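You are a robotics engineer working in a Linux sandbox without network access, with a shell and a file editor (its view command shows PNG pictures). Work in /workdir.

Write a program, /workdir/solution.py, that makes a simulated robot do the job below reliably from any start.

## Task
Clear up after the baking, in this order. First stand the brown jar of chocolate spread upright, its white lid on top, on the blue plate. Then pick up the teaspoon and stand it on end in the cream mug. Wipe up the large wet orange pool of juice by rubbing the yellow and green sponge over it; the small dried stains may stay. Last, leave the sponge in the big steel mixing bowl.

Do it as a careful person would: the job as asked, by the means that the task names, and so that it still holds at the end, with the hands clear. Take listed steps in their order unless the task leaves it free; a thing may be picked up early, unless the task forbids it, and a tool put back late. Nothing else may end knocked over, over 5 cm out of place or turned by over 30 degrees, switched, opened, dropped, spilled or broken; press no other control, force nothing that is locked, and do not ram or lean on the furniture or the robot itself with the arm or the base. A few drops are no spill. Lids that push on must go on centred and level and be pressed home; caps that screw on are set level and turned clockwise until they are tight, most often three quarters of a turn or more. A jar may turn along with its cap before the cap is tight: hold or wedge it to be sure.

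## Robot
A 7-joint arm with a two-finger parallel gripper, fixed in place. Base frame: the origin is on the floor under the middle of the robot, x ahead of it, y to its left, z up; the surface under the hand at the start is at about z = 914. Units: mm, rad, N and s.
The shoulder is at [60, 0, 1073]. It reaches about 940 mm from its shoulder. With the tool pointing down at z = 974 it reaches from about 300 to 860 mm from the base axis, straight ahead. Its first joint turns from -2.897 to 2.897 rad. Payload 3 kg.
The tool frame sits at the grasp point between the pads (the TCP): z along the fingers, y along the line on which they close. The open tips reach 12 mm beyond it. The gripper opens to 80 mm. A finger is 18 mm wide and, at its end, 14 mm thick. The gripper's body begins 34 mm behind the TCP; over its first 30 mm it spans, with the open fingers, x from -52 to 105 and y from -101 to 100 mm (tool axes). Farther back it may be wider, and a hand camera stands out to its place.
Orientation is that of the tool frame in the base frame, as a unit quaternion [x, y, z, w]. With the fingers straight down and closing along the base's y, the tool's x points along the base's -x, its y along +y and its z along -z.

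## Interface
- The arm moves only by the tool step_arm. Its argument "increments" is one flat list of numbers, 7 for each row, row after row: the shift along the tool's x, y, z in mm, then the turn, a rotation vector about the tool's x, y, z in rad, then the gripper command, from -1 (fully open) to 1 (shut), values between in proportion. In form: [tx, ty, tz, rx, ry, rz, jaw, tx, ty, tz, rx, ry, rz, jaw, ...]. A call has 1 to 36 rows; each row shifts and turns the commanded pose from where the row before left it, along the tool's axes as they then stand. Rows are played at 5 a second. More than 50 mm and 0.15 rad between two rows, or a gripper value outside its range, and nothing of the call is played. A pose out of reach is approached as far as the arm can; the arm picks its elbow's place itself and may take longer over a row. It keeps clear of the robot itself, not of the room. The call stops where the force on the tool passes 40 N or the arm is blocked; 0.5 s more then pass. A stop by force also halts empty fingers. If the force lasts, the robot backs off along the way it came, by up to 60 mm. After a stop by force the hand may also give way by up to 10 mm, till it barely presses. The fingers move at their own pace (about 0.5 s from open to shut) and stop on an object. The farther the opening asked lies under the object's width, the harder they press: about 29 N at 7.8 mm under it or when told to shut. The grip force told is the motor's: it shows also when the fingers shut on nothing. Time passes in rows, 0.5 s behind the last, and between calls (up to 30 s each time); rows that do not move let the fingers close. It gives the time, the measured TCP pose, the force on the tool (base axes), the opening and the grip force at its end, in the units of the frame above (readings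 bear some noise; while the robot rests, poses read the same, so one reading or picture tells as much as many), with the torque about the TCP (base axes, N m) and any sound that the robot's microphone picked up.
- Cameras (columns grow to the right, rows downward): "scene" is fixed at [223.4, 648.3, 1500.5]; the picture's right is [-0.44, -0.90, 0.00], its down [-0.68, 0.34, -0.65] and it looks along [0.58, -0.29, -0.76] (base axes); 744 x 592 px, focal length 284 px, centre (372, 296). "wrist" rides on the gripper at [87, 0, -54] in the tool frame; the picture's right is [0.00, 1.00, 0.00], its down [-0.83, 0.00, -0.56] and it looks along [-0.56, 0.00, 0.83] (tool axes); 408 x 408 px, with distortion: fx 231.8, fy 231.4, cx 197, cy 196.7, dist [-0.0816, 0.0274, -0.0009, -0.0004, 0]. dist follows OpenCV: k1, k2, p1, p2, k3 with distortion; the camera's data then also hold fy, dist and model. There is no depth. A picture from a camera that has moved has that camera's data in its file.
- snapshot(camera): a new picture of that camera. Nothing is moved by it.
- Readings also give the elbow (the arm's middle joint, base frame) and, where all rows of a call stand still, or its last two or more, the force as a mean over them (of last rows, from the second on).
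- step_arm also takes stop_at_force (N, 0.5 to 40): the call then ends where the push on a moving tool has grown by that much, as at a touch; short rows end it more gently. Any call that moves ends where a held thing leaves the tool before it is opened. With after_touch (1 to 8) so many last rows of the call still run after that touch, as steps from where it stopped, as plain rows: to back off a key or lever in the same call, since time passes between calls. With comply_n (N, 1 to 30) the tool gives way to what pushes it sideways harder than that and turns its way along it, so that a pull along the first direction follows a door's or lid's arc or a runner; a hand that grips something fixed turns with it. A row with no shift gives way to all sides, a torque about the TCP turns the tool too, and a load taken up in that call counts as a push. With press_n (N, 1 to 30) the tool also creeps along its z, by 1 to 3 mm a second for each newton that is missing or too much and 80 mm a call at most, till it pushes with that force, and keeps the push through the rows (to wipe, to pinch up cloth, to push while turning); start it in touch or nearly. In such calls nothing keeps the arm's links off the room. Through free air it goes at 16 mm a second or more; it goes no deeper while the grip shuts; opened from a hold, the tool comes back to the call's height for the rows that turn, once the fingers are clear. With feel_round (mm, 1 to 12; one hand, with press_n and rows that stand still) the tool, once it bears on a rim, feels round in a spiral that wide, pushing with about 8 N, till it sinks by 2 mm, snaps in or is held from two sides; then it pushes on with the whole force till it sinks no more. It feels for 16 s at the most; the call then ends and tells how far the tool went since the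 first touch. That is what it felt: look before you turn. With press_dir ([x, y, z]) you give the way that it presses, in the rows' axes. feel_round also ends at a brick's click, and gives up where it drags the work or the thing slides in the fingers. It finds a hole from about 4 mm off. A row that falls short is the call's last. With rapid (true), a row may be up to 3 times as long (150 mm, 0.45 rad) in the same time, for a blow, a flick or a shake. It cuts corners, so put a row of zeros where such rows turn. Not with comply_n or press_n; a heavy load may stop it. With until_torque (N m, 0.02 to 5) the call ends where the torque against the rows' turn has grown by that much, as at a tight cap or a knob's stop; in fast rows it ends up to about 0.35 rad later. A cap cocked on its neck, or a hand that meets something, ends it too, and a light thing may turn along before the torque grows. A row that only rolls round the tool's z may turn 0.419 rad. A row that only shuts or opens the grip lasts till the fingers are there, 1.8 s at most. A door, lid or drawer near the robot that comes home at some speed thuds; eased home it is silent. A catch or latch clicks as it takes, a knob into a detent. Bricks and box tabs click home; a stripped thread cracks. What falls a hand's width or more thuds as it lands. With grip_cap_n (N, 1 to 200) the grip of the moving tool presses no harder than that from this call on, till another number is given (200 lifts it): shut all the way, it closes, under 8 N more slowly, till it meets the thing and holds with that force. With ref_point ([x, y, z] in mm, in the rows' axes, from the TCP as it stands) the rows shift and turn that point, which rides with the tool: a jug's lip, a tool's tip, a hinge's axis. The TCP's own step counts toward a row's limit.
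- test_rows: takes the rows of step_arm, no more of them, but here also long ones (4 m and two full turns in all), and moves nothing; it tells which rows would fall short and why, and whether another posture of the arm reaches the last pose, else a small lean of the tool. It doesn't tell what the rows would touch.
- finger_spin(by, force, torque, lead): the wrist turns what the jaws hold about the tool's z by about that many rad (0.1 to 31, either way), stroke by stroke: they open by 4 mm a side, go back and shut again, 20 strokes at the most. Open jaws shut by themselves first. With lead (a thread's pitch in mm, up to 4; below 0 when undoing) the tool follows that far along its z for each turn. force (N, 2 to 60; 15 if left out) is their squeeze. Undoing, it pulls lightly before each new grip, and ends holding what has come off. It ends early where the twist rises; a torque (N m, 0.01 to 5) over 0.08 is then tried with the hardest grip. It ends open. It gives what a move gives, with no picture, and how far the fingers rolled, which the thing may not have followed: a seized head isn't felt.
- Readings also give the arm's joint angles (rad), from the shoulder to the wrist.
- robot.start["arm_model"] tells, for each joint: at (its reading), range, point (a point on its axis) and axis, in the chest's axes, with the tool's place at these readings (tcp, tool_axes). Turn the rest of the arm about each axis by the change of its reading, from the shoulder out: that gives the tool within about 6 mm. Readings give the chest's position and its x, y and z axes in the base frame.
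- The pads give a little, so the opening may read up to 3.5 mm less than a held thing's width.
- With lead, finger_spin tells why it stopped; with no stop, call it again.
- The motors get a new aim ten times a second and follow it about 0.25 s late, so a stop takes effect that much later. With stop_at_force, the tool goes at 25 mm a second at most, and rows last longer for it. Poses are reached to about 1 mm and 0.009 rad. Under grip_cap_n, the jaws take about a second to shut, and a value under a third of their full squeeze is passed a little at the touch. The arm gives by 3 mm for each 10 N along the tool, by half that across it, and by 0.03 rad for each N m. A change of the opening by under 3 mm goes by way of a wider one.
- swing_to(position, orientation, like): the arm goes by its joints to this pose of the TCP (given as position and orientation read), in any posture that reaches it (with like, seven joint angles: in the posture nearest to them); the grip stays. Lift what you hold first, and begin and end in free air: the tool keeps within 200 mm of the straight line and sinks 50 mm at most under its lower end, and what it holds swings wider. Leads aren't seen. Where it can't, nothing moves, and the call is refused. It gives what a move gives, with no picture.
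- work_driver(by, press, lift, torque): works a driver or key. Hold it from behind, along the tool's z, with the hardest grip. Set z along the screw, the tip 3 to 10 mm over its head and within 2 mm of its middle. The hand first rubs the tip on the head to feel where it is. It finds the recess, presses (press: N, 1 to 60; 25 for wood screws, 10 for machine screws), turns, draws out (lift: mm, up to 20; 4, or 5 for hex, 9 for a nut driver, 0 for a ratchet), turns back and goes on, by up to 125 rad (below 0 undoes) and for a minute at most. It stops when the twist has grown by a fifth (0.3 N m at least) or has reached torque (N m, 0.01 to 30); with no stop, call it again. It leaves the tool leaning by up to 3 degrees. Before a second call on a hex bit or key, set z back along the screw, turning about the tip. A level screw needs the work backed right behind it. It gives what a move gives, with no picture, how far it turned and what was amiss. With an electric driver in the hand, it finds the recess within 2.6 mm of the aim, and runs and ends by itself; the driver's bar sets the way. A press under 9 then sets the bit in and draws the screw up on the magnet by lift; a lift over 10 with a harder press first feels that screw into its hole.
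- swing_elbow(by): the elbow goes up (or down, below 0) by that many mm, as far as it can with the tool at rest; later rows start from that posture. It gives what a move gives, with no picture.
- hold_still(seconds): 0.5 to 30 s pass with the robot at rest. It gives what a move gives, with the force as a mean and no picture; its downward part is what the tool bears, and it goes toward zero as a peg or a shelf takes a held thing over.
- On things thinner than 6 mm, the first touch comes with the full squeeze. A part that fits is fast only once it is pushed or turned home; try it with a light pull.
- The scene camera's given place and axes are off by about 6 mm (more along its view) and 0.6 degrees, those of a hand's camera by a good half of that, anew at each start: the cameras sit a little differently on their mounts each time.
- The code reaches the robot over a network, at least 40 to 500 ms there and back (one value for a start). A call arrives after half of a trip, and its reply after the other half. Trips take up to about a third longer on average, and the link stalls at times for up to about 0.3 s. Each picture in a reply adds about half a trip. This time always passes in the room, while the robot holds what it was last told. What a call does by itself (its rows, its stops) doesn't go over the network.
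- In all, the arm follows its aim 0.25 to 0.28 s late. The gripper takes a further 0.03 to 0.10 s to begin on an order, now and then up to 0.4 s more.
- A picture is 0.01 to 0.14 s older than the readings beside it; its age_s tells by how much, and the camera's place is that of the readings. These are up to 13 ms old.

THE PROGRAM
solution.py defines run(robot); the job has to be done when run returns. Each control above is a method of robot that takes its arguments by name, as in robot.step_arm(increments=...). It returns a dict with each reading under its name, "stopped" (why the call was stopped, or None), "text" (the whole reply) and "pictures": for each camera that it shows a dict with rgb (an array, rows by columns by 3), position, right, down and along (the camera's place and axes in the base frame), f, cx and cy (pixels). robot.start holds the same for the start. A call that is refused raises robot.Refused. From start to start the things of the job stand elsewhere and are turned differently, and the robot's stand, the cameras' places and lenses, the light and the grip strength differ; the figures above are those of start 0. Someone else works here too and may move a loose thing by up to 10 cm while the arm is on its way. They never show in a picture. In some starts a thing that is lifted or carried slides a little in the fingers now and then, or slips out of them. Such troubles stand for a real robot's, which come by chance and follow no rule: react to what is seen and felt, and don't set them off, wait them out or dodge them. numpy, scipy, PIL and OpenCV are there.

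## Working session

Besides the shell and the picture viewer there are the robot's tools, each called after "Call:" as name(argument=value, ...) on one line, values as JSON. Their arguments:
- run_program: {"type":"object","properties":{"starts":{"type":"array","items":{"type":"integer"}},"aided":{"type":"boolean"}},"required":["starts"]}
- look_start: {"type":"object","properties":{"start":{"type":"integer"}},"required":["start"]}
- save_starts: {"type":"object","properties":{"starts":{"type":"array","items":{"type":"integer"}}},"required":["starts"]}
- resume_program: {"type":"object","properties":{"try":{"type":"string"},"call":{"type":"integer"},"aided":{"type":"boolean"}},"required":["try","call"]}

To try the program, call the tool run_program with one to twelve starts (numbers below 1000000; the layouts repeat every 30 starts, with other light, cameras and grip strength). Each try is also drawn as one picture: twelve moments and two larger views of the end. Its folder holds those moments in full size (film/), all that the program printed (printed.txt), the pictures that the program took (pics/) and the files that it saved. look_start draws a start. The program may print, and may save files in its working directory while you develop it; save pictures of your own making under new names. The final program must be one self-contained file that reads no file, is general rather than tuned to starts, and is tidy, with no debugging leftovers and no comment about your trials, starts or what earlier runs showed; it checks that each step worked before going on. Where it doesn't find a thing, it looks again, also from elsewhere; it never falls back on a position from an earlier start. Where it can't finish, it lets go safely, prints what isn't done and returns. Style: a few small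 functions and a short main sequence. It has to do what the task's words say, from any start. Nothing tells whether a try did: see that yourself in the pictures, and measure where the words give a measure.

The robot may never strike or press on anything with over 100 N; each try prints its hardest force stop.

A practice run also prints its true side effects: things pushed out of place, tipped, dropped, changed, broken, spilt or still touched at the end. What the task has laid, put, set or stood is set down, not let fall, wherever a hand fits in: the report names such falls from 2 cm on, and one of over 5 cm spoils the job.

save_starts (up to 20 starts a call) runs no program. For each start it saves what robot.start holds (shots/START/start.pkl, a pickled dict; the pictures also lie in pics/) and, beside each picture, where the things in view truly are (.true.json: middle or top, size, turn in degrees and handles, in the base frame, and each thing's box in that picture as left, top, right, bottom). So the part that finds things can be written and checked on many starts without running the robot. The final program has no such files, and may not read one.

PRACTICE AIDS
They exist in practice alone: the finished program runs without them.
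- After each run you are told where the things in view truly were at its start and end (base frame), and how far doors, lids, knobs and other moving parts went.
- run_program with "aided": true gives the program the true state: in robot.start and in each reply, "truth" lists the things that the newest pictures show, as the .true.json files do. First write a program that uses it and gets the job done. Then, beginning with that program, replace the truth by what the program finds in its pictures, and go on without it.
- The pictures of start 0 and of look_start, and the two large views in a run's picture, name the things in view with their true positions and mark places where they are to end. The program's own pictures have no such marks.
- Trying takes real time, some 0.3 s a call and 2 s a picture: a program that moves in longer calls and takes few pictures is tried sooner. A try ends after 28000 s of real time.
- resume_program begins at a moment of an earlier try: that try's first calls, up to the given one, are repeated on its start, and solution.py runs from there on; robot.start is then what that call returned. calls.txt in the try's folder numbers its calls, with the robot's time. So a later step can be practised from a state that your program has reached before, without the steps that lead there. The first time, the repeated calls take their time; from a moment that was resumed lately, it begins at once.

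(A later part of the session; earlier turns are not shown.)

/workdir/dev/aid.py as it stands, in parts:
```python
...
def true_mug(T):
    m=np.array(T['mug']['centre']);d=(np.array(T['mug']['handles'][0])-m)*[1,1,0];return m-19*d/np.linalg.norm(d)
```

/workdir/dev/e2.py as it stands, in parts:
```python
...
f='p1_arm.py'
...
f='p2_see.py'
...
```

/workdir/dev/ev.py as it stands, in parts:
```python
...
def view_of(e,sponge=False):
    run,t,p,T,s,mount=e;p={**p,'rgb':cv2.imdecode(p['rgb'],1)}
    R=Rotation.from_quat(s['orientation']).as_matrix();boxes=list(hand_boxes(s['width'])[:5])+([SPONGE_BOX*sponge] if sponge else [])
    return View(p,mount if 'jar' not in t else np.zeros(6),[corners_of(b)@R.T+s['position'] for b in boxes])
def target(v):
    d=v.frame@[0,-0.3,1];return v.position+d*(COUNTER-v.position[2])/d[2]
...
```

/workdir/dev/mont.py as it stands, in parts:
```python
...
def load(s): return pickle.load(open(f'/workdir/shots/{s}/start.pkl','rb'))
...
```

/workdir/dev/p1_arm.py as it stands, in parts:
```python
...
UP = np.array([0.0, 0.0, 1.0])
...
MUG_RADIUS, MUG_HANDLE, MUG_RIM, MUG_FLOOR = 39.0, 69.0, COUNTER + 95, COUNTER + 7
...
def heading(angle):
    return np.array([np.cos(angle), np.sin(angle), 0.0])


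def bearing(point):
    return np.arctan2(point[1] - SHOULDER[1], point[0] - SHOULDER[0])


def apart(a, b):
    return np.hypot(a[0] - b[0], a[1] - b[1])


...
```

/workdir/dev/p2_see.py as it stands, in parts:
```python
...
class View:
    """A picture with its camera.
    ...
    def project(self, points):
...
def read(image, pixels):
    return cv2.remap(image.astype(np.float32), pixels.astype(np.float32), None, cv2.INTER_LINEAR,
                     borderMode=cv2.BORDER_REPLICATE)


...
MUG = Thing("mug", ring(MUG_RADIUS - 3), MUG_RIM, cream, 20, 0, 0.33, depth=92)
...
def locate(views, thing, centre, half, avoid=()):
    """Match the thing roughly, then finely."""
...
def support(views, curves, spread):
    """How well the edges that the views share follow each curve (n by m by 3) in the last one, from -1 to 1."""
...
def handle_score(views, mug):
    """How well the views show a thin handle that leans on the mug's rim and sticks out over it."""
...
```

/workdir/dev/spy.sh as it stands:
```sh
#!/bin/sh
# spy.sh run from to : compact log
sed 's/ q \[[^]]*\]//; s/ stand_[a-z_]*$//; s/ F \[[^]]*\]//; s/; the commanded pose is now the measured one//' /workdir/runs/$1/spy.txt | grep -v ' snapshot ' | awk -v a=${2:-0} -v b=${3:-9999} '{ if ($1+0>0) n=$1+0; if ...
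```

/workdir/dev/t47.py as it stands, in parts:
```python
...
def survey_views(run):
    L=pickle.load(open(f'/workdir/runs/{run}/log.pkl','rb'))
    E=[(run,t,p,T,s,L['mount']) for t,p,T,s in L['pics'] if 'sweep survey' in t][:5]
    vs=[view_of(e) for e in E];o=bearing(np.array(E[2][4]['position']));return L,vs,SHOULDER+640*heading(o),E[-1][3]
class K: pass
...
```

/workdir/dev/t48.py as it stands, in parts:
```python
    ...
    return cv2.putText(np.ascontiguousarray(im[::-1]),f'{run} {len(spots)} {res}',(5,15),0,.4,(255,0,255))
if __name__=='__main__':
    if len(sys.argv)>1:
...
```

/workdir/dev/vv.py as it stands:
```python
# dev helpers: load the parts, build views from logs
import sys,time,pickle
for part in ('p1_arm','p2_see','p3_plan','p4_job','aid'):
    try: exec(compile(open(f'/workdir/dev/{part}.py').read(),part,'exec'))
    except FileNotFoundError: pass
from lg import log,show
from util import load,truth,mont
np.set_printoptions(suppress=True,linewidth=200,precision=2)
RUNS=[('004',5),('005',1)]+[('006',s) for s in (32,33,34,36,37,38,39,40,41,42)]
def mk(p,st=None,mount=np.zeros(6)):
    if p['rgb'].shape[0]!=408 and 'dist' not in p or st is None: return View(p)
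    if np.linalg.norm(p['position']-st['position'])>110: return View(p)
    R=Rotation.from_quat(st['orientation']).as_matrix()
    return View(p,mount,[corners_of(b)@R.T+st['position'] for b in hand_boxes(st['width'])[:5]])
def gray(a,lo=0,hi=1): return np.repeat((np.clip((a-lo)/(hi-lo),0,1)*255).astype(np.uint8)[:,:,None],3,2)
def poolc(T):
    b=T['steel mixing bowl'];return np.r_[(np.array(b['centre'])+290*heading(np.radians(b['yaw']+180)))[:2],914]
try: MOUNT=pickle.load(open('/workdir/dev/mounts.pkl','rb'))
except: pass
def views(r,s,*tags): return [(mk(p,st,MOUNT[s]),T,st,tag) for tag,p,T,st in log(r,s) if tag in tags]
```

Call:
run_program(starts=[348,341,349,350,351,352,353,354], aided=true)

```text
start 348: the program ran to its end; ended at 366 s after 196 calls; force stops 0; side effects: none; picture: runs/027_start348/film.png
truly, at the start (base frame, mm): choc spread jar middle [453.0, 212.0, 973.0], turned -45.0 degrees; side plate middle [669.0, -45.0, 924.0], turned -158.0 degrees; teaspoon middle [450.0, 489.0, 921.0], turned -151.0 degrees; mug middle [534.0, 644.0, 961.0], turned -17.0 degrees; sponge middle [312.0, 544.0, 930.0]; steel mixing bowl middle [453.0, 212.0, 976.0], turned -45.0 degrees; lid middle [453.0, 212.0, 1021.0], turned -45.0 degrees
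truly, at the end (base frame, mm): choc spread jar middle [668.0, -43.0, 975.0], turned -78.0 degrees; side plate middle [669.0, -45.0, 924.0], turned -158.0 degrees; teaspoon middle [530.0, 668.0, 985.0], turned -123.0 degrees; mug middle [534.0, 644.0, 961.0], turned -17.0 degrees; sponge middle [453.0, 214.0, 934.0]; steel mixing bowl middle [453.0, 212.0, 976.0], turned -45.0 degrees; side plate middle [651.0, 354.0, 924.0], turned -45.0 degrees; lid middle [668.0, -43.0, 1024.0], turned -78.0 degrees
truly, parts that move: coffee drawer slides from 0 (shut) to 380 (open) mm: 0 at the start, 0 to 0 on the way, 0 at the end; utensil drawer slides from 0 (shut) to 380 (open) mm: 0 at the start, 0 to 0 on the way, 0 at the end; degreaser trigger turns from 0 (shut) to 22 (open) degrees: -0 at the start, -0 to -0 on the way, -0 at the end
stand_spoon_in_mug: the spoon is no longer under the hand
All done.
t 365.5 calls 196

start 341: the program ran to its end; ended at 694 s after 455 calls; force stops 0; side effects: top sponge was laid on the spill, not wiped over it; picture: runs/027_start341/film.png
truly, at the start (base frame, mm): choc spread jar middle [488.0, 177.0, 973.0], turned -45.0 degrees; side plate middle [663.0, -63.0, 924.0], turned 81.0 degrees; teaspoon middle [307.0, 535.0, 921.0], turned -131.0 degrees; mug middle [676.0, 566.0, 961.0], turned 16.0 degrees; sponge middle [426.0, 393.0, 930.0]; steel mixing bowl middle [488.0, 177.0, 976.0], turned -45.0 degrees
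truly, at the end (base frame, mm): choc spread jar middle [664.0, -65.0, 975.0], turned -74.0 degrees; side plate middle [663.0, -63.0, 924.0], turned 81.0 degrees; teaspoon middle [649.0, 540.0, 987.0], turned 81.0 degrees; mug middle [676.0, 567.0, 961.0], turned 16.0 degrees; sponge middle [426.0, 393.0, 930.0]; steel mixing bowl middle [488.0, 177.0, 976.0], turned -45.0 degrees; lid middle [664.0, -65.0, 1024.0], turned -74.0 degrees; coffee drawer middle [715.0, 29.0, 759.0], slid to 0.0 (shut 0.0, open 380.0); dish brush middle [933.0, -35.0, 934.0], turned -45.0 degrees
truly, parts that move: utensil drawer slides from 0 (shut) to 380 (open) mm: 0 at the start, 0 to 0 on the way, 0 at the end; coffee drawer slides from 0 (shut) to 380 (open) mm: 0 at the start, 0 to 0 on the way, 0 at the end
stand_jar_on_plate: the arm stopped on its way (stopped in row 6: the held thing left the tool; the commanded pose is now the measured one)
stand_spoon_in_mug: the spoon's handle is not seen over the mug
stand_spoon_in_mug: the fingertips did not touch down beside the spoon
stand_spoon_in_mug: the fingertips did not touch down beside the spoon
stand_spoon_in_mug: the spoon is not where it was
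stand_spoon_in_mug: the fingertips did not touch down beside the spoon
stand_spoon_in_mug: the spoon is not where it was
stand_spoon_in_mug: the spoon is not where it was
stand_spoon_in_mug: the spoon is not where it was
stand_spoon_in_mug: the fingertips did not touch down beside the spoon
stand_spoon_in_mug: the spoon is not where it was
stand_spoon_in_mug: the fingertips did not touch down beside the spoon
stand_spoon_in_mug: the spoon is no longer under the hand
stand_spoon_in_mug: the spoon is not where it was
stand_spoon_in_mug: the spoon is not where it was
stand_spoon_in_mug: the spoon is not where it was
Not done: stand spoon in mug, wipe pool, leave sponge in bowl
t 693.5 calls 455

start 349: the program ran to its end; ended at 224 s after 127 calls; force stops 0; side effects: none; picture: runs/027_start349/film.png
truly, at the start (base frame, mm): choc spread jar middle [523.0, 212.0, 973.0], turned -45.0 degrees; side plate middle [742.0, -31.0, 924.0], turned -153.0 degrees; teaspoon middle [430.0, 560.0, 921.0], turned 6.0 degrees; mug middle [595.0, 608.0, 961.0], turned -159.0 degrees; sponge middle [224.0, 541.0, 930.0]; steel mixing bowl middle [523.0, 212.0, 976.0], turned -45.0 degrees; lid middle [523.0, 212.0, 1021.0], turned -45.0 degrees
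truly, at the end (base frame, mm): choc spread jar middle [743.0, -30.0, 975.0], turned -72.0 degrees; side plate middle [742.0, -31.0, 924.0], turned -153.0 degrees; teaspoon middle [627.0, 631.0, 986.0], turned -130.0 degrees; mug middle [595.0, 608.0, 961.0], turned -159.0 degrees; sponge middle [525.0, 214.0, 934.0]; steel mixing bowl middle [523.0, 212.0, 976.0], turned -45.0 degrees; lid middle [743.0, -30.0, 1024.0], turned -72.0 degrees; side plate middle [721.0, 354.0, 924.0], turned -45.0 degrees
truly, parts that move: coffee drawer slides from 0 (shut) to 380 (open) mm: 0 at the start, 0 to 0 on the way, 0 at the end; utensil drawer slides from 0 (shut) to 380 (open) mm: 0 at the start, 0 to 0 on the way, 0 at the end; degreaser trigger turns from 0 (shut) to 22 (open) degrees: -0 at the start, -0 to -0 on the way, -0 at the end
All done.
t 223.4 calls 127

start 350: the program ran to its end; ended at 334 s after 210 calls; force stops 0; side effects: none; picture: runs/027_start350/film.png
truly, at the start (base frame, mm): choc spread jar middle [346.0, 318.0, 973.0], turned -45.0 degrees; side plate middle [572.0, 80.0, 924.0], turned 24.0 degrees; teaspoon middle [247.0, 622.0, 921.0], turned 99.0 degrees; mug middle [564.0, 721.0, 961.0], turned -73.0 degrees; sponge middle [78.0, 658.0, 930.0]; steel mixing bowl middle [346.0, 318.0, 976.0], turned -45.0 degrees; lid middle [346.0, 318.0, 1021.0], turned -45.0 degrees
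truly, at the end (base frame, mm): choc spread jar middle [574.0, 81.0, 975.0], turned -84.0 degrees; side plate middle [572.0, 80.0, 924.0], turned 24.0 degrees; teaspoon middle [573.0, 756.0, 986.0], turned -120.0 degrees; mug middle [564.0, 721.0, 961.0], turned -73.0 degrees; sponge middle [352.0, 326.0, 936.0]; steel mixing bowl middle [346.0, 318.0, 976.0], turned -45.0 degrees; lid middle [574.0, 81.0, 1024.0], turned -84.0 degrees; side plate middle [544.0, 460.0, 924.0], turned -45.0 degrees
truly, parts that move: degreaser trigger turns from 0 (shut) to 22 (open) degrees: -0 at the start, -0 to -0 on the way, -0 at the end
stand_spoon_in_mug: the arm stopped on its way (stopped in row 7: the held thing left the tool; the commanded pose is now the measured one)
stand_spoon_in_mug: the arm stopped on its way (stopped in row 13: the held thing left the tool; the commanded pose is now the measured one)
All done.
t 334.2 calls 210

start 351: the program ran to its end; ended at 314 s after 135 calls; force stops 0; side effects: none; picture: runs/027_start351/film.png
truly, at the start (base frame, mm): choc spread jar middle [453.0, 141.0, 973.0], turned -45.0 degrees; side plate middle [662.0, -148.0, 924.0], turned -119.0 degrees; teaspoon middle [363.0, 402.0, 921.0], turned 29.0 degrees; mug middle [545.0, 500.0, 961.0], turned 54.0 degrees; sponge middle [385.0, 590.0, 930.0]; steel mixing bowl middle [453.0, 141.0, 976.0], turned -45.0 degrees; lid middle [453.0, 141.0, 1021.0], turned -45.0 degrees
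truly, at the end (base frame, mm): choc spread jar middle [662.0, -145.0, 975.0], turned -79.0 degrees; side plate middle [662.0, -148.0, 924.0], turned -119.0 degrees; teaspoon middle [556.0, 496.0, 986.0], turned -148.0 degrees; mug middle [545.0, 500.0, 961.0], turned 54.0 degrees; sponge middle [451.0, 140.0, 934.0]; steel mixing bowl middle [453.0, 141.0, 976.0], turned -45.0 degrees; side plate middle [651.0, 283.0, 924.0], turned -45.0 degrees; lid middle [662.0, -145.0, 1024.0], turned -79.0 degrees
truly, parts that move: coffee drawer slides from 0 (shut) to 380 (open) mm: 0 at the start, 0 to 0 on the way, 0 at the end; utensil drawer slides from 0 (shut) to 380 (open) mm: 0 at the start, 0 to 0 on the way, 0 at the end; degreaser trigger turns from 0 (shut) to 22 (open) degrees: -0 at the start, -0 to -0 on the way, -0 at the end
All done.
t 312.7 calls 135

start 352: the program ran to its end; ended at 392 s after 175 calls; force stops 0; side effects: none; picture: runs/027_start352/film.png
truly, at the start (base frame, mm): choc spread jar middle [559.0, 177.0, 973.0], turned -45.0 degrees; side plate middle [855.0, -164.0, 924.0], turned -116.0 degrees; teaspoon middle [525.0, 425.0, 921.0], turned 65.0 degrees; mug middle [645.0, 572.0, 961.0], turned -56.0 degrees; sponge middle [448.0, 581.0, 930.0]; steel mixing bowl middle [559.0, 177.0, 976.0], turned -45.0 degrees; lid middle [559.0, 177.0, 1021.0], turned -45.0 degrees
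truly, at the end (base frame, mm): choc spread jar middle [857.0, -166.0, 975.0], turned -76.0 degrees; side plate middle [855.0, -164.0, 924.0], turned -116.0 degrees; teaspoon middle [650.0, 601.0, 984.0], turned -137.0 degrees; mug middle [645.0, 572.0, 961.0], turned -56.0 degrees; sponge middle [561.0, 178.0, 934.0]; steel mixing bowl middle [559.0, 177.0, 976.0], turned -45.0 degrees; side plate middle [756.0, 318.0, 924.0], turned -45.0 degrees
truly, parts that move: degreaser trigger turns from 0 (shut) to 22 (open) degrees: -0 at the start, -0 to -0 on the way, -0 at the end; utensil drawer slides from 0 (shut) to 380 (open) mm: 0 at the start, 0 to 0 on the way, 0 at the end
stand_spoon_in_mug: the spoon is no longer under the hand
All done.
t 391.1 calls 175

start 353: the program ran to its end; ended at 297 s after 161 calls; force stops 0; side effects: none; picture: runs/027_start353/film.png
truly, at the start (base frame, mm): choc spread jar middle [320.0, 470.0, 973.0], turned 0.0 degrees; side plate middle [690.0, 403.0, 924.0], turned 99.0 degrees; teaspoon middle [72.0, 744.0, 921.0], turned -113.0 degrees; mug middle [158.0, 880.0, 961.0], turned 167.0 degrees; sponge middle [19.0, 587.0, 930.0]; steel mixing bowl middle [320.0, 470.0, 976.0], turned 0.0 degrees; lid middle [320.0, 470.0, 1021.0], turned 0.0 degrees
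truly, at the end (base frame, mm): choc spread jar middle [687.0, 403.0, 975.0], turned -28.0 degrees; side plate middle [690.0, 403.0, 924.0], turned 99.0 degrees; teaspoon middle [182.0, 898.0, 985.0], turned -96.0 degrees; mug middle [158.0, 880.0, 961.0], turned 167.0 degrees; sponge middle [323.0, 471.0, 934.0]; steel mixing bowl middle [320.0, 470.0, 976.0], turned 0.0 degrees; side plate middle [360.0, 710.0, 924.0], turned 0.0 degrees; lid middle [687.0, 403.0, 1024.0], turned -28.0 degrees
truly, parts that move: utensil drawer slides from 0 (shut) to 380 (open) mm: 0 at the start, 0 to 0 on the way, 0 at the end; degreaser trigger turns from 0 (shut) to 22 (open) degrees: -0 at the start, -0 to -0 on the way, -0 at the end
All done.
t 296.2 calls 161

start 354: the program ran to its end; ended at 295 s after 175 calls; force stops 0; side effects: none; picture: runs/027_start354/film.png
truly, at the start (base frame, mm): choc spread jar middle [470.0, -220.0, 973.0], turned -90.0 degrees; side plate middle [463.0, -597.0, 924.0], turned 67.0 degrees; teaspoon middle [641.0, 18.0, 921.0], turned 154.0 degrees; mug middle [820.0, -10.0, 961.0], turned 114.0 degrees; sponge middle [508.0, 210.0, 930.0]; steel mixing bowl middle [470.0, -220.0, 976.0], turned -90.0 degrees; lid middle [470.0, -220.0, 1021.0], turned -90.0 degrees; side plate middle [710.0, -260.0, 924.0], turned -90.0 degrees
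truly, at the end (base frame, mm): choc spread jar middle [463.0, -597.0, 975.0], turned -117.0 degrees; side plate middle [463.0, -597.0, 924.0], turned 67.0 degrees; teaspoon middle [846.0, -41.0, 986.0], turned 142.0 degrees; mug middle [820.0, -10.0, 961.0], turned 114.0 degrees; sponge middle [472.0, -223.0, 934.0]; steel mixing bowl middle [470.0, -220.0, 976.0], turned -90.0 degrees; side plate middle [710.0, -260.0, 924.0], turned -90.0 degrees; lid middle [463.0, -597.0, 1024.0], turned -117.0 degrees
truly, parts that move: coffee drawer slides from 0 (shut) to 380 (open) mm: 0 at the start, 0 to 0 on the way, 0 at the end; degreaser trigger turns from 0 (shut) to 22 (open) degrees: -0 at the start, -0 to -0 on the way, -0 at the end; utensil drawer slides from 0 (shut) to 380 (open) mm: 0 at the start, 0 to 0 on the way, 0 at the end
stand_jar_on_plate: the arm stopped on its way (stopped in row 6: the held thing left the tool; the commanded pose is now the measured one)
All done.
t 294.8 calls 175
```

```bash
cd /workdir; grep "handle_score" runs/027_start341/spy.txt | awk '{printf "%s ",$4}'; echo; sh dev/spy.sh 027_start341 0 400 | awk '/lower_spoon/{f=1} f' | grep -v "sweep\|feel reach" | cut -c1-130 | head -42; grep -h "handle_score" runs/01[3-6]*/spy.txt runs/02*/spy.txt | awk '{print $4}' | sort -n | tr '\n' ' '
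```

```text
0.16 0.20 
115 step_ 180.3 [332, 432, 1198] w 6.7 31.3 @ move travel find lower_spoon
116 swing 182.3 [332, 431, 1200] w 6.7 31.7 @ swing travel find lower_spoon
117 step_ 184.2 [473, 521, 1214] w 6.7 31.4 @ move travel find lower_spoon
   # locate mug n=1 [660.01 559.44   0.  ] score 0.63 err 2
   # fit_held_spoon side 0 tip [88.37  4.34 69.85] was [90.81 -0.   66.16] true [88.8   5.37 67.44] score 0.59
   # spoon_stands merit 9.9 [ 656.07  549.83 1033.25    3.89   -0.99]
119 step_ 186.2 [632, 528, 1176] w 1.8 21.4 @ move lower_spoon
121 step_ 187.4 [656, 550, 1146] w 1.8 21.9 @ move lower_spoon
   # fit_held_spoon side 1 tip [88.39 11.45 71.18] was [88.37  4.34 69.85] true [88.04 16.17 67.86] score 0.74
   # fit_held_spoon side -1 tip [ 86.29 -12.54  73.03] was [88.37  4.34 69.85] true [88.04 16.17 67.86] score 0.24
123 step_ 190.8 [657, 551, 1091] w 1.8 21.4 @ feel lower_spoon
   # match mug off [1.5 4.5] score 0.54
125 step_ 196.0 [656, 549, 1032] w 1.8 21.8 TOUCH @ feel lower_spoon
126 step_ 197.4 [656, 549, 1032] w 29.7 0.0 @ grip
127 step_ 199.0 [613, 509, 1070] w 29.7 0.0 @ move
128 step_ 200.0 [614, 509, 1130] w 29.7 0.0 @ move
129 step_ 203.2 [539, 448, 1213] w 29.7 0.0 @ move travel find spoon_in_mug
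   # locate mug n=1 [661.51 560.94   0.  ] score 0.66 err 4
131 step_ 204.9 [471, 522, 1214] w 29.7 0.1 @ move travel find spoon_in_mug
   # locate mug n=1 [661.51 559.94   0.  ] score 0.59 err 4
   # handle_score score 0.16
   # TROUBLE the spoon's handle is not seen over the mug
133 step_ 206.3 [473, 521, 1215] w 29.7 0.0 @ grip release let_go
134 step_ 208.3 [610, 374, 1192] w 29.7 0.1 @ move travel find spoon_in_mug
   # locate mug n=1 [663.01 561.44   0.  ] score 0.68 err 5
136 step_ 210.1 [514, 477, 1214] w 29.7 0.1 @ move travel find spoon_in_mug
   # locate mug n=1 [662.01 561.44   0.  ] score 0.63 err 4
   # handle_score score 0.20
   # locate spoon n=5 [406.07 462.24   2.54] score 0.34 err 255
   # locate spoon n=5 [406.02 459.81   2.5 ] score 0.35 err 256
   # locate spoon n=5 [ 582.92 -124.87    2.33] score 0.42 err 668
168 step_ 247.0 [584, -125, 1205] w 29.7 0.1 @ move travel find grip_spoon
   # locate spoon n=1 [ 586.42 -130.87    2.3 ] score 0.57 err 674
   # locate sponge n=1 [426.5 395.    0. ] score 0.00 err 2
   # grips_to_stand 0 
   # grips_to_shift 18 (array([ 605.07, -151.75,  929.12,    3.3 ,   -0.3 ]), 4, 66.0)
170 step_ 251.3 [583, -125, 1207] w 65.4 0.0 @ grip reach_for grip_spoon
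171 step_ 253.9 [605, -153, 1040] w 65.4 0.0 @ move travel reach_for grip_spoon
   # locate spoon n=1 [ 573.92 -123.37    5.4 ] score 0.46 err 668
   # match spoon off [-1.5 -7.5] score 0.24
177 step_ 261.4 [602, -154, 946] w 65.4 0.1 TOUCH @ feel touch_down grip_spoon
   # TROUBLE the fingertips did not touch down beside the spoon
0.11 0.11 0.16 0.19 0.20 0.20 0.22 0.24 0.28 0.29 0.31 0.32 0.33 0.38 0.38 0.43 0.43 0.51 0.52 0.53 0.53 0.54 0.55 0.59 0.59 0.59 0.59 0.60 0.60 0.60 0.60 0.61 0.61 0.62 0.62 0.62 0.62 0.62 0.63 0.63 0.64 0.64 0.65 0.65 0.65 0.66 0.66 0.67 0.67 0.67 0.68 0.68 0.68 0.69 0.69 0.69 0.69 0.70 0.71 0.71 0.72 0.72 0.72 0.73 0.73 0.73 0.73 0.74 0.75 0.75 0.75 0.75 0.75 0.75 0.76 0.76 0.76 0.76 0.76 0.76 0.76 0.77 0.77 0.77 0.77 0.77 0.77 0.78 0.78 0.79 0.79 0.79 0.79 0.80 0.80 0.80 0.81 0.81 0.82 0.82 0.82 0.86 0.86 
```

```bash
cd /workdir/dev && python3 - <<'E'
from ev import *
L=pickle.load(open('/workdir/runs/027_start341/log.pkl','rb'));ims=[]
for t,p,T,s in L['pics']:
    n=int(t.split()[0])
    if n in (130,132,135,137,169):
        v=view_of(('',t,p,T,s,L['mount']));c=v.project(np.r_[true_mug(T)[:2],1009] if n<160 else np.array([586,-130,922])).astype(int)
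        im=np.pad(v.picture['rgb'],((70,70),(70,70),(0,0)))[c[1]:c[1]+140,c[0]:c[0]+140];ims.append(cv2.resize(im,None,fx=1.9,fy=1.9,interpolation=cv2.INTER_CUBIC))
cv2.imwrite('m.png',np.hstack(ims)[:,:,::-1])
E
```

```text
(no output)
```

View /workdir/dev/m.png

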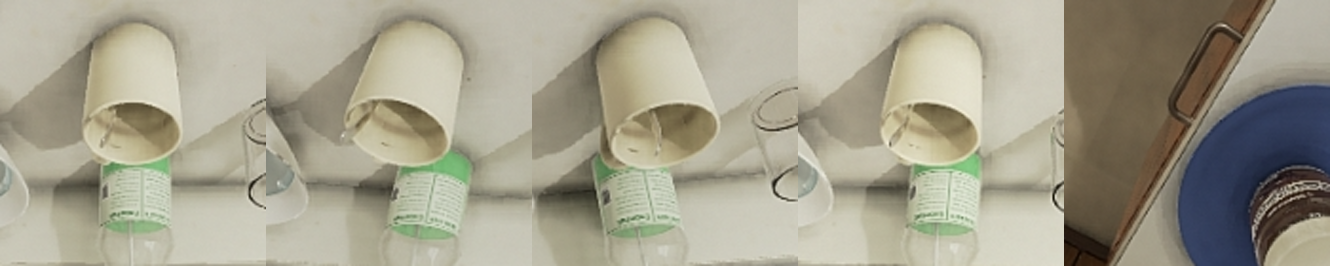

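```bash
cd /workdir/dev && cat > t50.py <<'E'
from ev import *
import glob,os
D=[]
for d in sorted(glob.glob('/workdir/runs/0[12][0-9]_start*')):
    run=d.split('/')[-1]
    if not os.path.exists(d+'/log.pkl') or run[:3]<'013': continue
    L=pickle.load(open(d+'/log.pkl','rb'));P=[(run,t,p,T,s,L['mount']) for t,p,T,s in L['pics'] if 'dist' in p]
    E=[e for e in P if 'look find spoon_in_mug' in e[1]]
    emp=[e for e in P if 'look find survey' in e[1] and 'mug' in e[3] and apart(target(view_of(e)),true_mug(e[3]))<200]
    for a,b in zip(E,E[1:]):
        if int(b[1].split()[0])-int(a[1].split()[0])>3 or (D and D[-1][1] is a) or 'mug' not in b[3]: continue
        sp=b[3]['teaspoon']['centre'];m=true_mug(b[3]);D.append((a,b,apart(sp,m)<45 and 970<sp[2]<1000,emp[-1] if emp else None))
pickle.dump(D,open('hd.pkl','wb'));print(len(D),sum(d[2] for d in D))
E
python3 t50.py; cat > t51.py <<'E'
from ev import *
D=pickle.load(open('hd.pkl','rb'))
def prep():
    R=[]
    for a,b,lab,emp in D:
        vs=[view_of(a),view_of(b)];m=locate(vs[1:],MUG,true_mug(b[3]),12)[0];R.append((vs,m,lab,a,b,emp))
    return R
if __name__=='__main__':
    R=prep();S_=[(handle_score(vs,m),lab,a[0],a[1].split()[0],b[3],m,vs) for vs,m,lab,a,b,emp in R];S_.sort(key=lambda s:s[0]);ims=[]
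    for sc,lab,run,n,T,m,vs in S_[:20]:
        x=T['teaspoon'];d=np.array(x['handles'][0])-x['centre'];rel=(np.arctan2(d[1],d[0])-bearing(m)+np.pi)%(2*np.pi)-np.pi
        print(f'{sc:.2f} {int(lab)} {run[:3]}/{run[9:]} rel {rel:.1f}',end=' | ')
        pair=[]
        for v in vs:
            c=v.project(np.r_[m[:2],1015]).astype(int);pair.append(cv2.resize(np.pad(v.picture['rgb'],((50,50),(50,50),(0,0)))[c[1]:c[1]+100,c[0]:c[0]+100],None,fx=1.3,fy=1.3))
        ims.append(cv2.putText(np.hstack(pair),f'{sc:.2f} {int(lab)} {run[9:]}',(2,12),0,.45,(255,0,255)))
    cv2.imwrite('m.png',np.vstack([np.hstack(ims[k:k+5]) for k in range(0,20,5)])[:,:,::-1])
E
python3 t51.py
```

```text
97 94
0.11 0 026/348 rel 0.4 | 0.12 0 026/348 rel 0.9 | 0.16 1 027/341 rel -2.6 | 0.20 1 027/341 rel -2.6 | 0.20 0 024/325 rel -2.3 | 0.22 1 026/355 rel 3.1 | 0.26 1 014/136 rel 3.0 | 0.32 1 023/288 rel -3.0 | 0.33 1 024/323 rel -1.3 | 0.34 1 023/262 rel -2.9 | 0.37 1 014/139 rel 3.1 | 0.39 1 026/355 rel 3.1 | 0.42 1 014/136 rel 3.0 | 0.43 1 014/139 rel 3.1 | 0.44 1 023/149 rel -0.3 | 0.46 1 024/329 rel 0.0 | 0.52 1 014/129 rel -0.1 | 0.53 1 026/343 rel -0.0 | 0.54 1 014/139 rel 3.1 | 0.54 1 024/328 rel -0.1 | 
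```

View /workdir/dev/m.png

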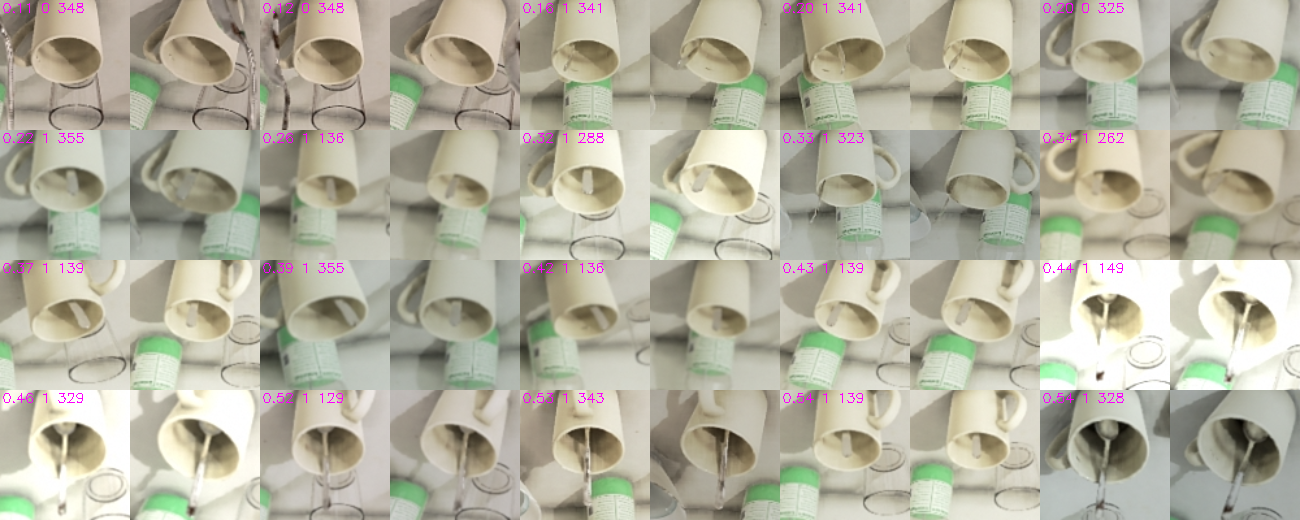

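```bash
cd /workdir/dev && cat > t52.py <<'E'
from t51 import *
import os
if not os.path.exists('hr.pkl'):
    R=[(vs,m,lab,a[0]) for vs,m,lab,a,b,emp in prep()];seen=set()
    for a,b,lab,emp in D:
        if emp is None or a[0] in seen: continue
        seen.add(a[0]);L=pickle.load(open(f'/workdir/runs/{a[0]}/log.pkl','rb'))
        c=[(a[0],t,p,T,s,L['mount']) for t,p,T,s in L['pics'] if 'look find lower_spoon' in t]
        if c:
            vs=[view_of(emp),view_of(c[0])];m=locate(vs[:1],MUG,true_mug(emp[3]),12)[0];R.append((vs,m,False,a[0]))
    # crop-free but light: keep only what support needs
    for vs,*_ in R:
        for v in vs:
            v.picture={k:x for k,x in v.picture.items() if k!='rgb'};v.glare=None
            for n in('light','red','yellow'): setattr(v,n,getattr(v,n).astype(np.float16))
    pickle.dump([([v.__dict__ for v in vs],m,l,r) for vs,m,l,r in R],open('hr.pkl','wb'))
R=[]
for ds,m,l,r in pickle.load(open('hr.pkl','rb')):
    vs=[]
    for d in ds:
        v=View.__new__(View);v.__dict__=d
        for n in('light','red','yellow'): setattr(v,n,getattr(v,n).astype(np.float32))
        vs.append(v)
    R.append((vs,m,l,r))
def family(mug,lo,hi,rims=(32,),aheads=(-24,-12,0,12),asides=(-14,0,14)):
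    H=[]
    for angle,ahead,aside,rr in product(np.arange(0,2*np.pi,.06),aheads,asides,rims):
        foot=np.r_[mug[:2],MUG_FLOOR]+ahead*heading(angle)+aside*heading(angle+np.pi/2);rim=np.r_[mug[:2],MUG_RIM]+rr*heading(angle)
        al=(rim-foot)/np.linalg.norm(rim-foot);H.append(np.linspace(rim+lo*al,foot+hi*al,20))
    return np.array(H)
def rep(name,f):
    s=np.array([f(vs,m) for vs,m,l,r in R]);l=np.array([x[2] for x in R],bool);o=np.argsort(-s*~l)[:4]
    print(name,'true',np.sort(s[l])[:7],'false',np.sort(s[~l])[::-1][:5],[R[i][3][9:] for i in o],'fmed %.2f'%np.median(s[~l]),flush=True)
if __name__=='__main__':
    print(len(R));rep('now',handle_score)
    for lo,hi,sp in ((3,135,1.0),(3,135,1.6),(5,130,1.3),(0,138,1.3)):
        rep((lo,hi,sp),lambda vs,m:np.mean([support([v],family(m,lo,hi),sp) for v in vs],axis=0).max())
E
time python3 t52.py
```

```text
187
now true [0.16 0.2  0.22 0.26 0.32 0.33 0.34] false [0.68 0.65 0.59 0.58 0.58] ['148', '328', '329', '329'] fmed 0.19
(3, 135, 1.0) true [0.21 0.34 0.35 0.37 0.4  0.44 0.49] false [0.62 0.6  0.6  0.55 0.54] ['148', '123', '328', '329'] fmed 0.23
(3, 135, 1.6) true [0.15 0.27 0.29 0.29 0.32 0.34 0.41] false [0.64 0.62 0.57 0.56 0.5 ] ['148', '328', '329', '351'] fmed 0.21
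(5, 130, 1.3) true [0.21 0.34 0.36 0.38 0.39 0.42 0.45] false [0.65 0.61 0.61 0.6  0.55] ['148', '328', '329', '123'] fmed 0.29
(0, 138, 1.3) true [0.17 0.26 0.3  0.32 0.33 0.38 0.4 ] false [0.62 0.6  0.55 0.52 0.49] ['148', '328', '329', '351'] fmed 0.17
real	1m31.221s
user	1m27.136s
sys	0m1.757s
```

```bash
cd /workdir/dev && rm hr.pkl && python3 - <<'E'
s=open('t52.py').read()
s=s.replace("if 'look find lower_spoon' in t]","if 'sweep survey' in t][:5]\n        c.sort(key=lambda e:apart(e[2]['position'],true_mug(emp[3])))")
s=s[:s.index("    for lo,hi,sp in")]+'''    def sc(vs,m,sp=1.0,red=np.mean,**k):
        F=family(m,**k);return red([support([v],F,sp) for v in vs],axis=0).max()
    rep('a',lambda vs,m:sc(vs,m,lo=3,hi=135))
    rep('b min',lambda vs,m:sc(vs,m,red=np.min,lo=3,hi=135))
    rep('c rims',lambda vs,m:sc(vs,m,lo=3,hi=135,rims=(27,32,37)))
    rep('d wide',lambda vs,m:sc(vs,m,lo=3,hi=135,rims=(28,34),aheads=(-24,-12,0,12,22),asides=(-24,-12,0,12,24)))
    rep('e sharp',lambda vs,m:sc(vs,m,.7,lo=3,hi=138,rims=(28,34),aheads=(-24,-12,0,12,22),asides=(-24,-12,0,12,24)))
'''
open('t52.py','w').write(s)
E
time python3 t52.py
```

```text
187
now true [0.16 0.2  0.22 0.26 0.32 0.33 0.34] false [0.65 0.63 0.58 0.57 0.5 ] ['336', '351', '141', '338'] fmed 0.23
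a true [0.21 0.34 0.35 0.37 0.4  0.44 0.49] false [0.62 0.59 0.57 0.55 0.54] ['336', '351', '121', '346'] fmed 0.32
b min true [0.1  0.21 0.23 0.3  0.32 0.36 0.36] false [0.52 0.51 0.51 0.5  0.5 ] ['136', '336', '354', '124'] fmed 0.26
c rims true [0.46 0.47 0.57 0.57 0.58 0.58 0.6 ] false [0.91 0.9  0.9  0.88 0.87] ['150', '134', '134', '225'] fmed 0.67
d wide true [0.33 0.37 0.44 0.52 0.52 0.55 0.55] false [0.85 0.77 0.76 0.73 0.73] ['336', '338', '351', '120'] fmed 0.51
e sharp true [0.39 0.42 0.53 0.54 0.54 0.57 0.59] false [0.85 0.8  0.78 0.76 0.75] ['336', '338', '351', '120'] fmed 0.54
real	2m12.390s
user	2m8.406s
sys	0m2.588s
```

```bash
cd /workdir/dev && cat > t53.py <<'E'
from t51 import *
def family(lo,hi,rims=(32,),aheads=(-24,-12,0,12),asides=(-14,0,14)):
    H=[]
    for angle,ahead,aside,rr in product(np.arange(0,2*np.pi,.06),aheads,asides,rims):
        foot=MUG_FLOOR*UP+ahead*heading(angle)+aside*heading(angle+np.pi/2);rim=MUG_RIM*UP+rr*heading(angle)
        al=(rim-foot)/np.linalg.norm(rim-foot);H.append(np.linspace(rim+lo*al,foot+hi*al,20))
    return np.array(H)
F={'a':family(3,135),'d':family(3,137,(28,34),(-24,-12,0,12,22),(-24,-12,0,12,24))}
def sup(e):
    v=view_of(e);m=locate([v],MUG,true_mug(e[3]),12)[0]*[1,1,0]
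    return {(k,sp):support([v],f+m,sp) for k,f in F.items() for sp in (0.8,1.5)}
E={};pos=[];neg=[]
for a,b,lab,emp in D:
    if emp is None: continue
    if a[0] not in E: E[a[0]]=(sup(emp),emp)
    for e in (a,b):
        if np.linalg.norm(e[2]['position']-emp[2]['position'])<15: (pos if lab else neg).append((sup(e),E[a[0]][0],a[0][9:]))
print('real neg',len(neg),'pos',len(pos));n0=len(neg)
for (r,(s,e)),(q,(t,f)) in product(E.items(),E.items()):
    if r<q and np.linalg.norm(e[2]['position']-f[2]['position'])<15 and int(r[9:])%30==int(q[9:])%30: neg.append((s,t,r[9:]+'/'+q[9:]))
for k in F:
  for nm,f in (('plain',lambda x,y:x[k,.8].max()),('diff',lambda x,y:(x[k,.8]-y[k,.8].clip(0)).max()),('diff2',lambda x,y:(x[k,.8]-np.maximum(y[k,.8],y[k,1.5]).clip(0)).max()),('diff3',lambda x,y:(x[k,.8]-1.5*np.maximum(y[k,.8],y[k,1.5]).clip(0)).max())):
    p=np.array([f(x,y) for x,y,_ in pos]);n=np.array([f(x,y) for x,y,_ in neg])
    print(k,nm,'pos',np.sort(p)[:6],'real',n[:n0],'neg',len(n),np.percentile(n,[50,90,100]))
E
time python3 t53.py
```

```text
real neg 3 pos 88
a plain pos [0.48 0.56 0.62 0.66 0.69 0.72] real [0.5  0.57 0.6 ] neg 95 [0.55 0.65 0.89]
a diff pos [0.14 0.56 0.62 0.63 0.64 0.69] real [0.19 0.22 0.25] neg 95 [0.28 0.44 0.56]
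a diff2 pos [0.14 0.56 0.62 0.63 0.64 0.69] real [0.17 0.2  0.25] neg 95 [0.26 0.43 0.56]
a diff3 pos [0.11 0.56 0.62 0.63 0.64 0.69] real [0.13 0.19 0.25] neg 95 [0.24 0.42 0.56]
d plain pos [0.56 0.71 0.73 0.8  0.82 0.83] real [0.65 0.71 0.69] neg 95 [0.65 0.93 0.99]
d diff pos [0.47 0.71 0.73 0.74 0.75 0.8 ] real [0.19 0.31 0.44] neg 95 [0.4  0.56 0.89]
d diff2 pos [0.47 0.71 0.73 0.73 0.75 0.77] real [0.18 0.28 0.41] neg 95 [0.37 0.54 0.89]
d diff3 pos [0.47 0.71 0.71 0.73 0.75 0.77] real [0.16 0.27 0.4 ] neg 95 [0.36 0.54 0.89]
real	0m10.417s
user	0m9.893s
sys	0m1.020s
```

```bash
cd /workdir && ls && ls dev && wc -l dev/p*.py dev/harness.py && cat dev/build.sh
```

```text
__pycache__
dev
pics
runs
shots
solution.py
start0
aid.py
aided_main.py
build.sh
e2.py
e3.py
e4.py
e5.py
e6.py
e7.py
e8.py
e9.py
ed1.py
ev.py
exp1.py
gb_spoon.pkl
harness.py
hd.pkl
hr.pkl
hs.pkl
lg.py
m.png
mkset.py
mont.py
mounts.pkl
old
p1_arm.py
p2_see.py
p3_plan.py
p4_job.py
pm.py
pv.py
set.pkl
spy.sh
st.py
t1.py
t10.py
t11.py
t12.py
t13.py
t14.py
t15.py
t16.py
t17.py
t18.py
t19.py
t2.py
t20.py
t21.py
t22.py
t23.py
t24.py
t25.py
t26.py
t27.py
t28.py
t29.py
t3.py
t30.py
t31.py
t32.py
t33.py
t34.py
t35.py
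t36.py
t37.py
t38.py
t39.py
t4.py
t40.py
t41.py
t42.py
t43.py
t44.py
t45.py
t46.py
t47.py
t48.py
t49.py
t5.py
t50.py
t51.py
t52.py
t53.py
t6.py
t7.py
t8.py
t9.py
t_col.py
tmp_plan.py
tr.py
util.py
vv.py
  205 dev/p1_arm.py
  324 dev/p2_see.py
  228 dev/p3_plan.py
  396 dev/p4_job.py
   18 dev/pm.py
   11 dev/pv.py
   78 dev/harness.py
 1260 total
#!/bin/sh
# build.sh [dev] : solution.py from the parts; with "dev" the logging harness is appended
cd /workdir/dev
cat p1_arm.py p2_see.py p3_plan.py p4_job.py > ../solution.py
[ "$1" = dev ] && cat harness.py >> ../solution.py
cd .. && python3 -c "import solution" && wc -l solution.py
```

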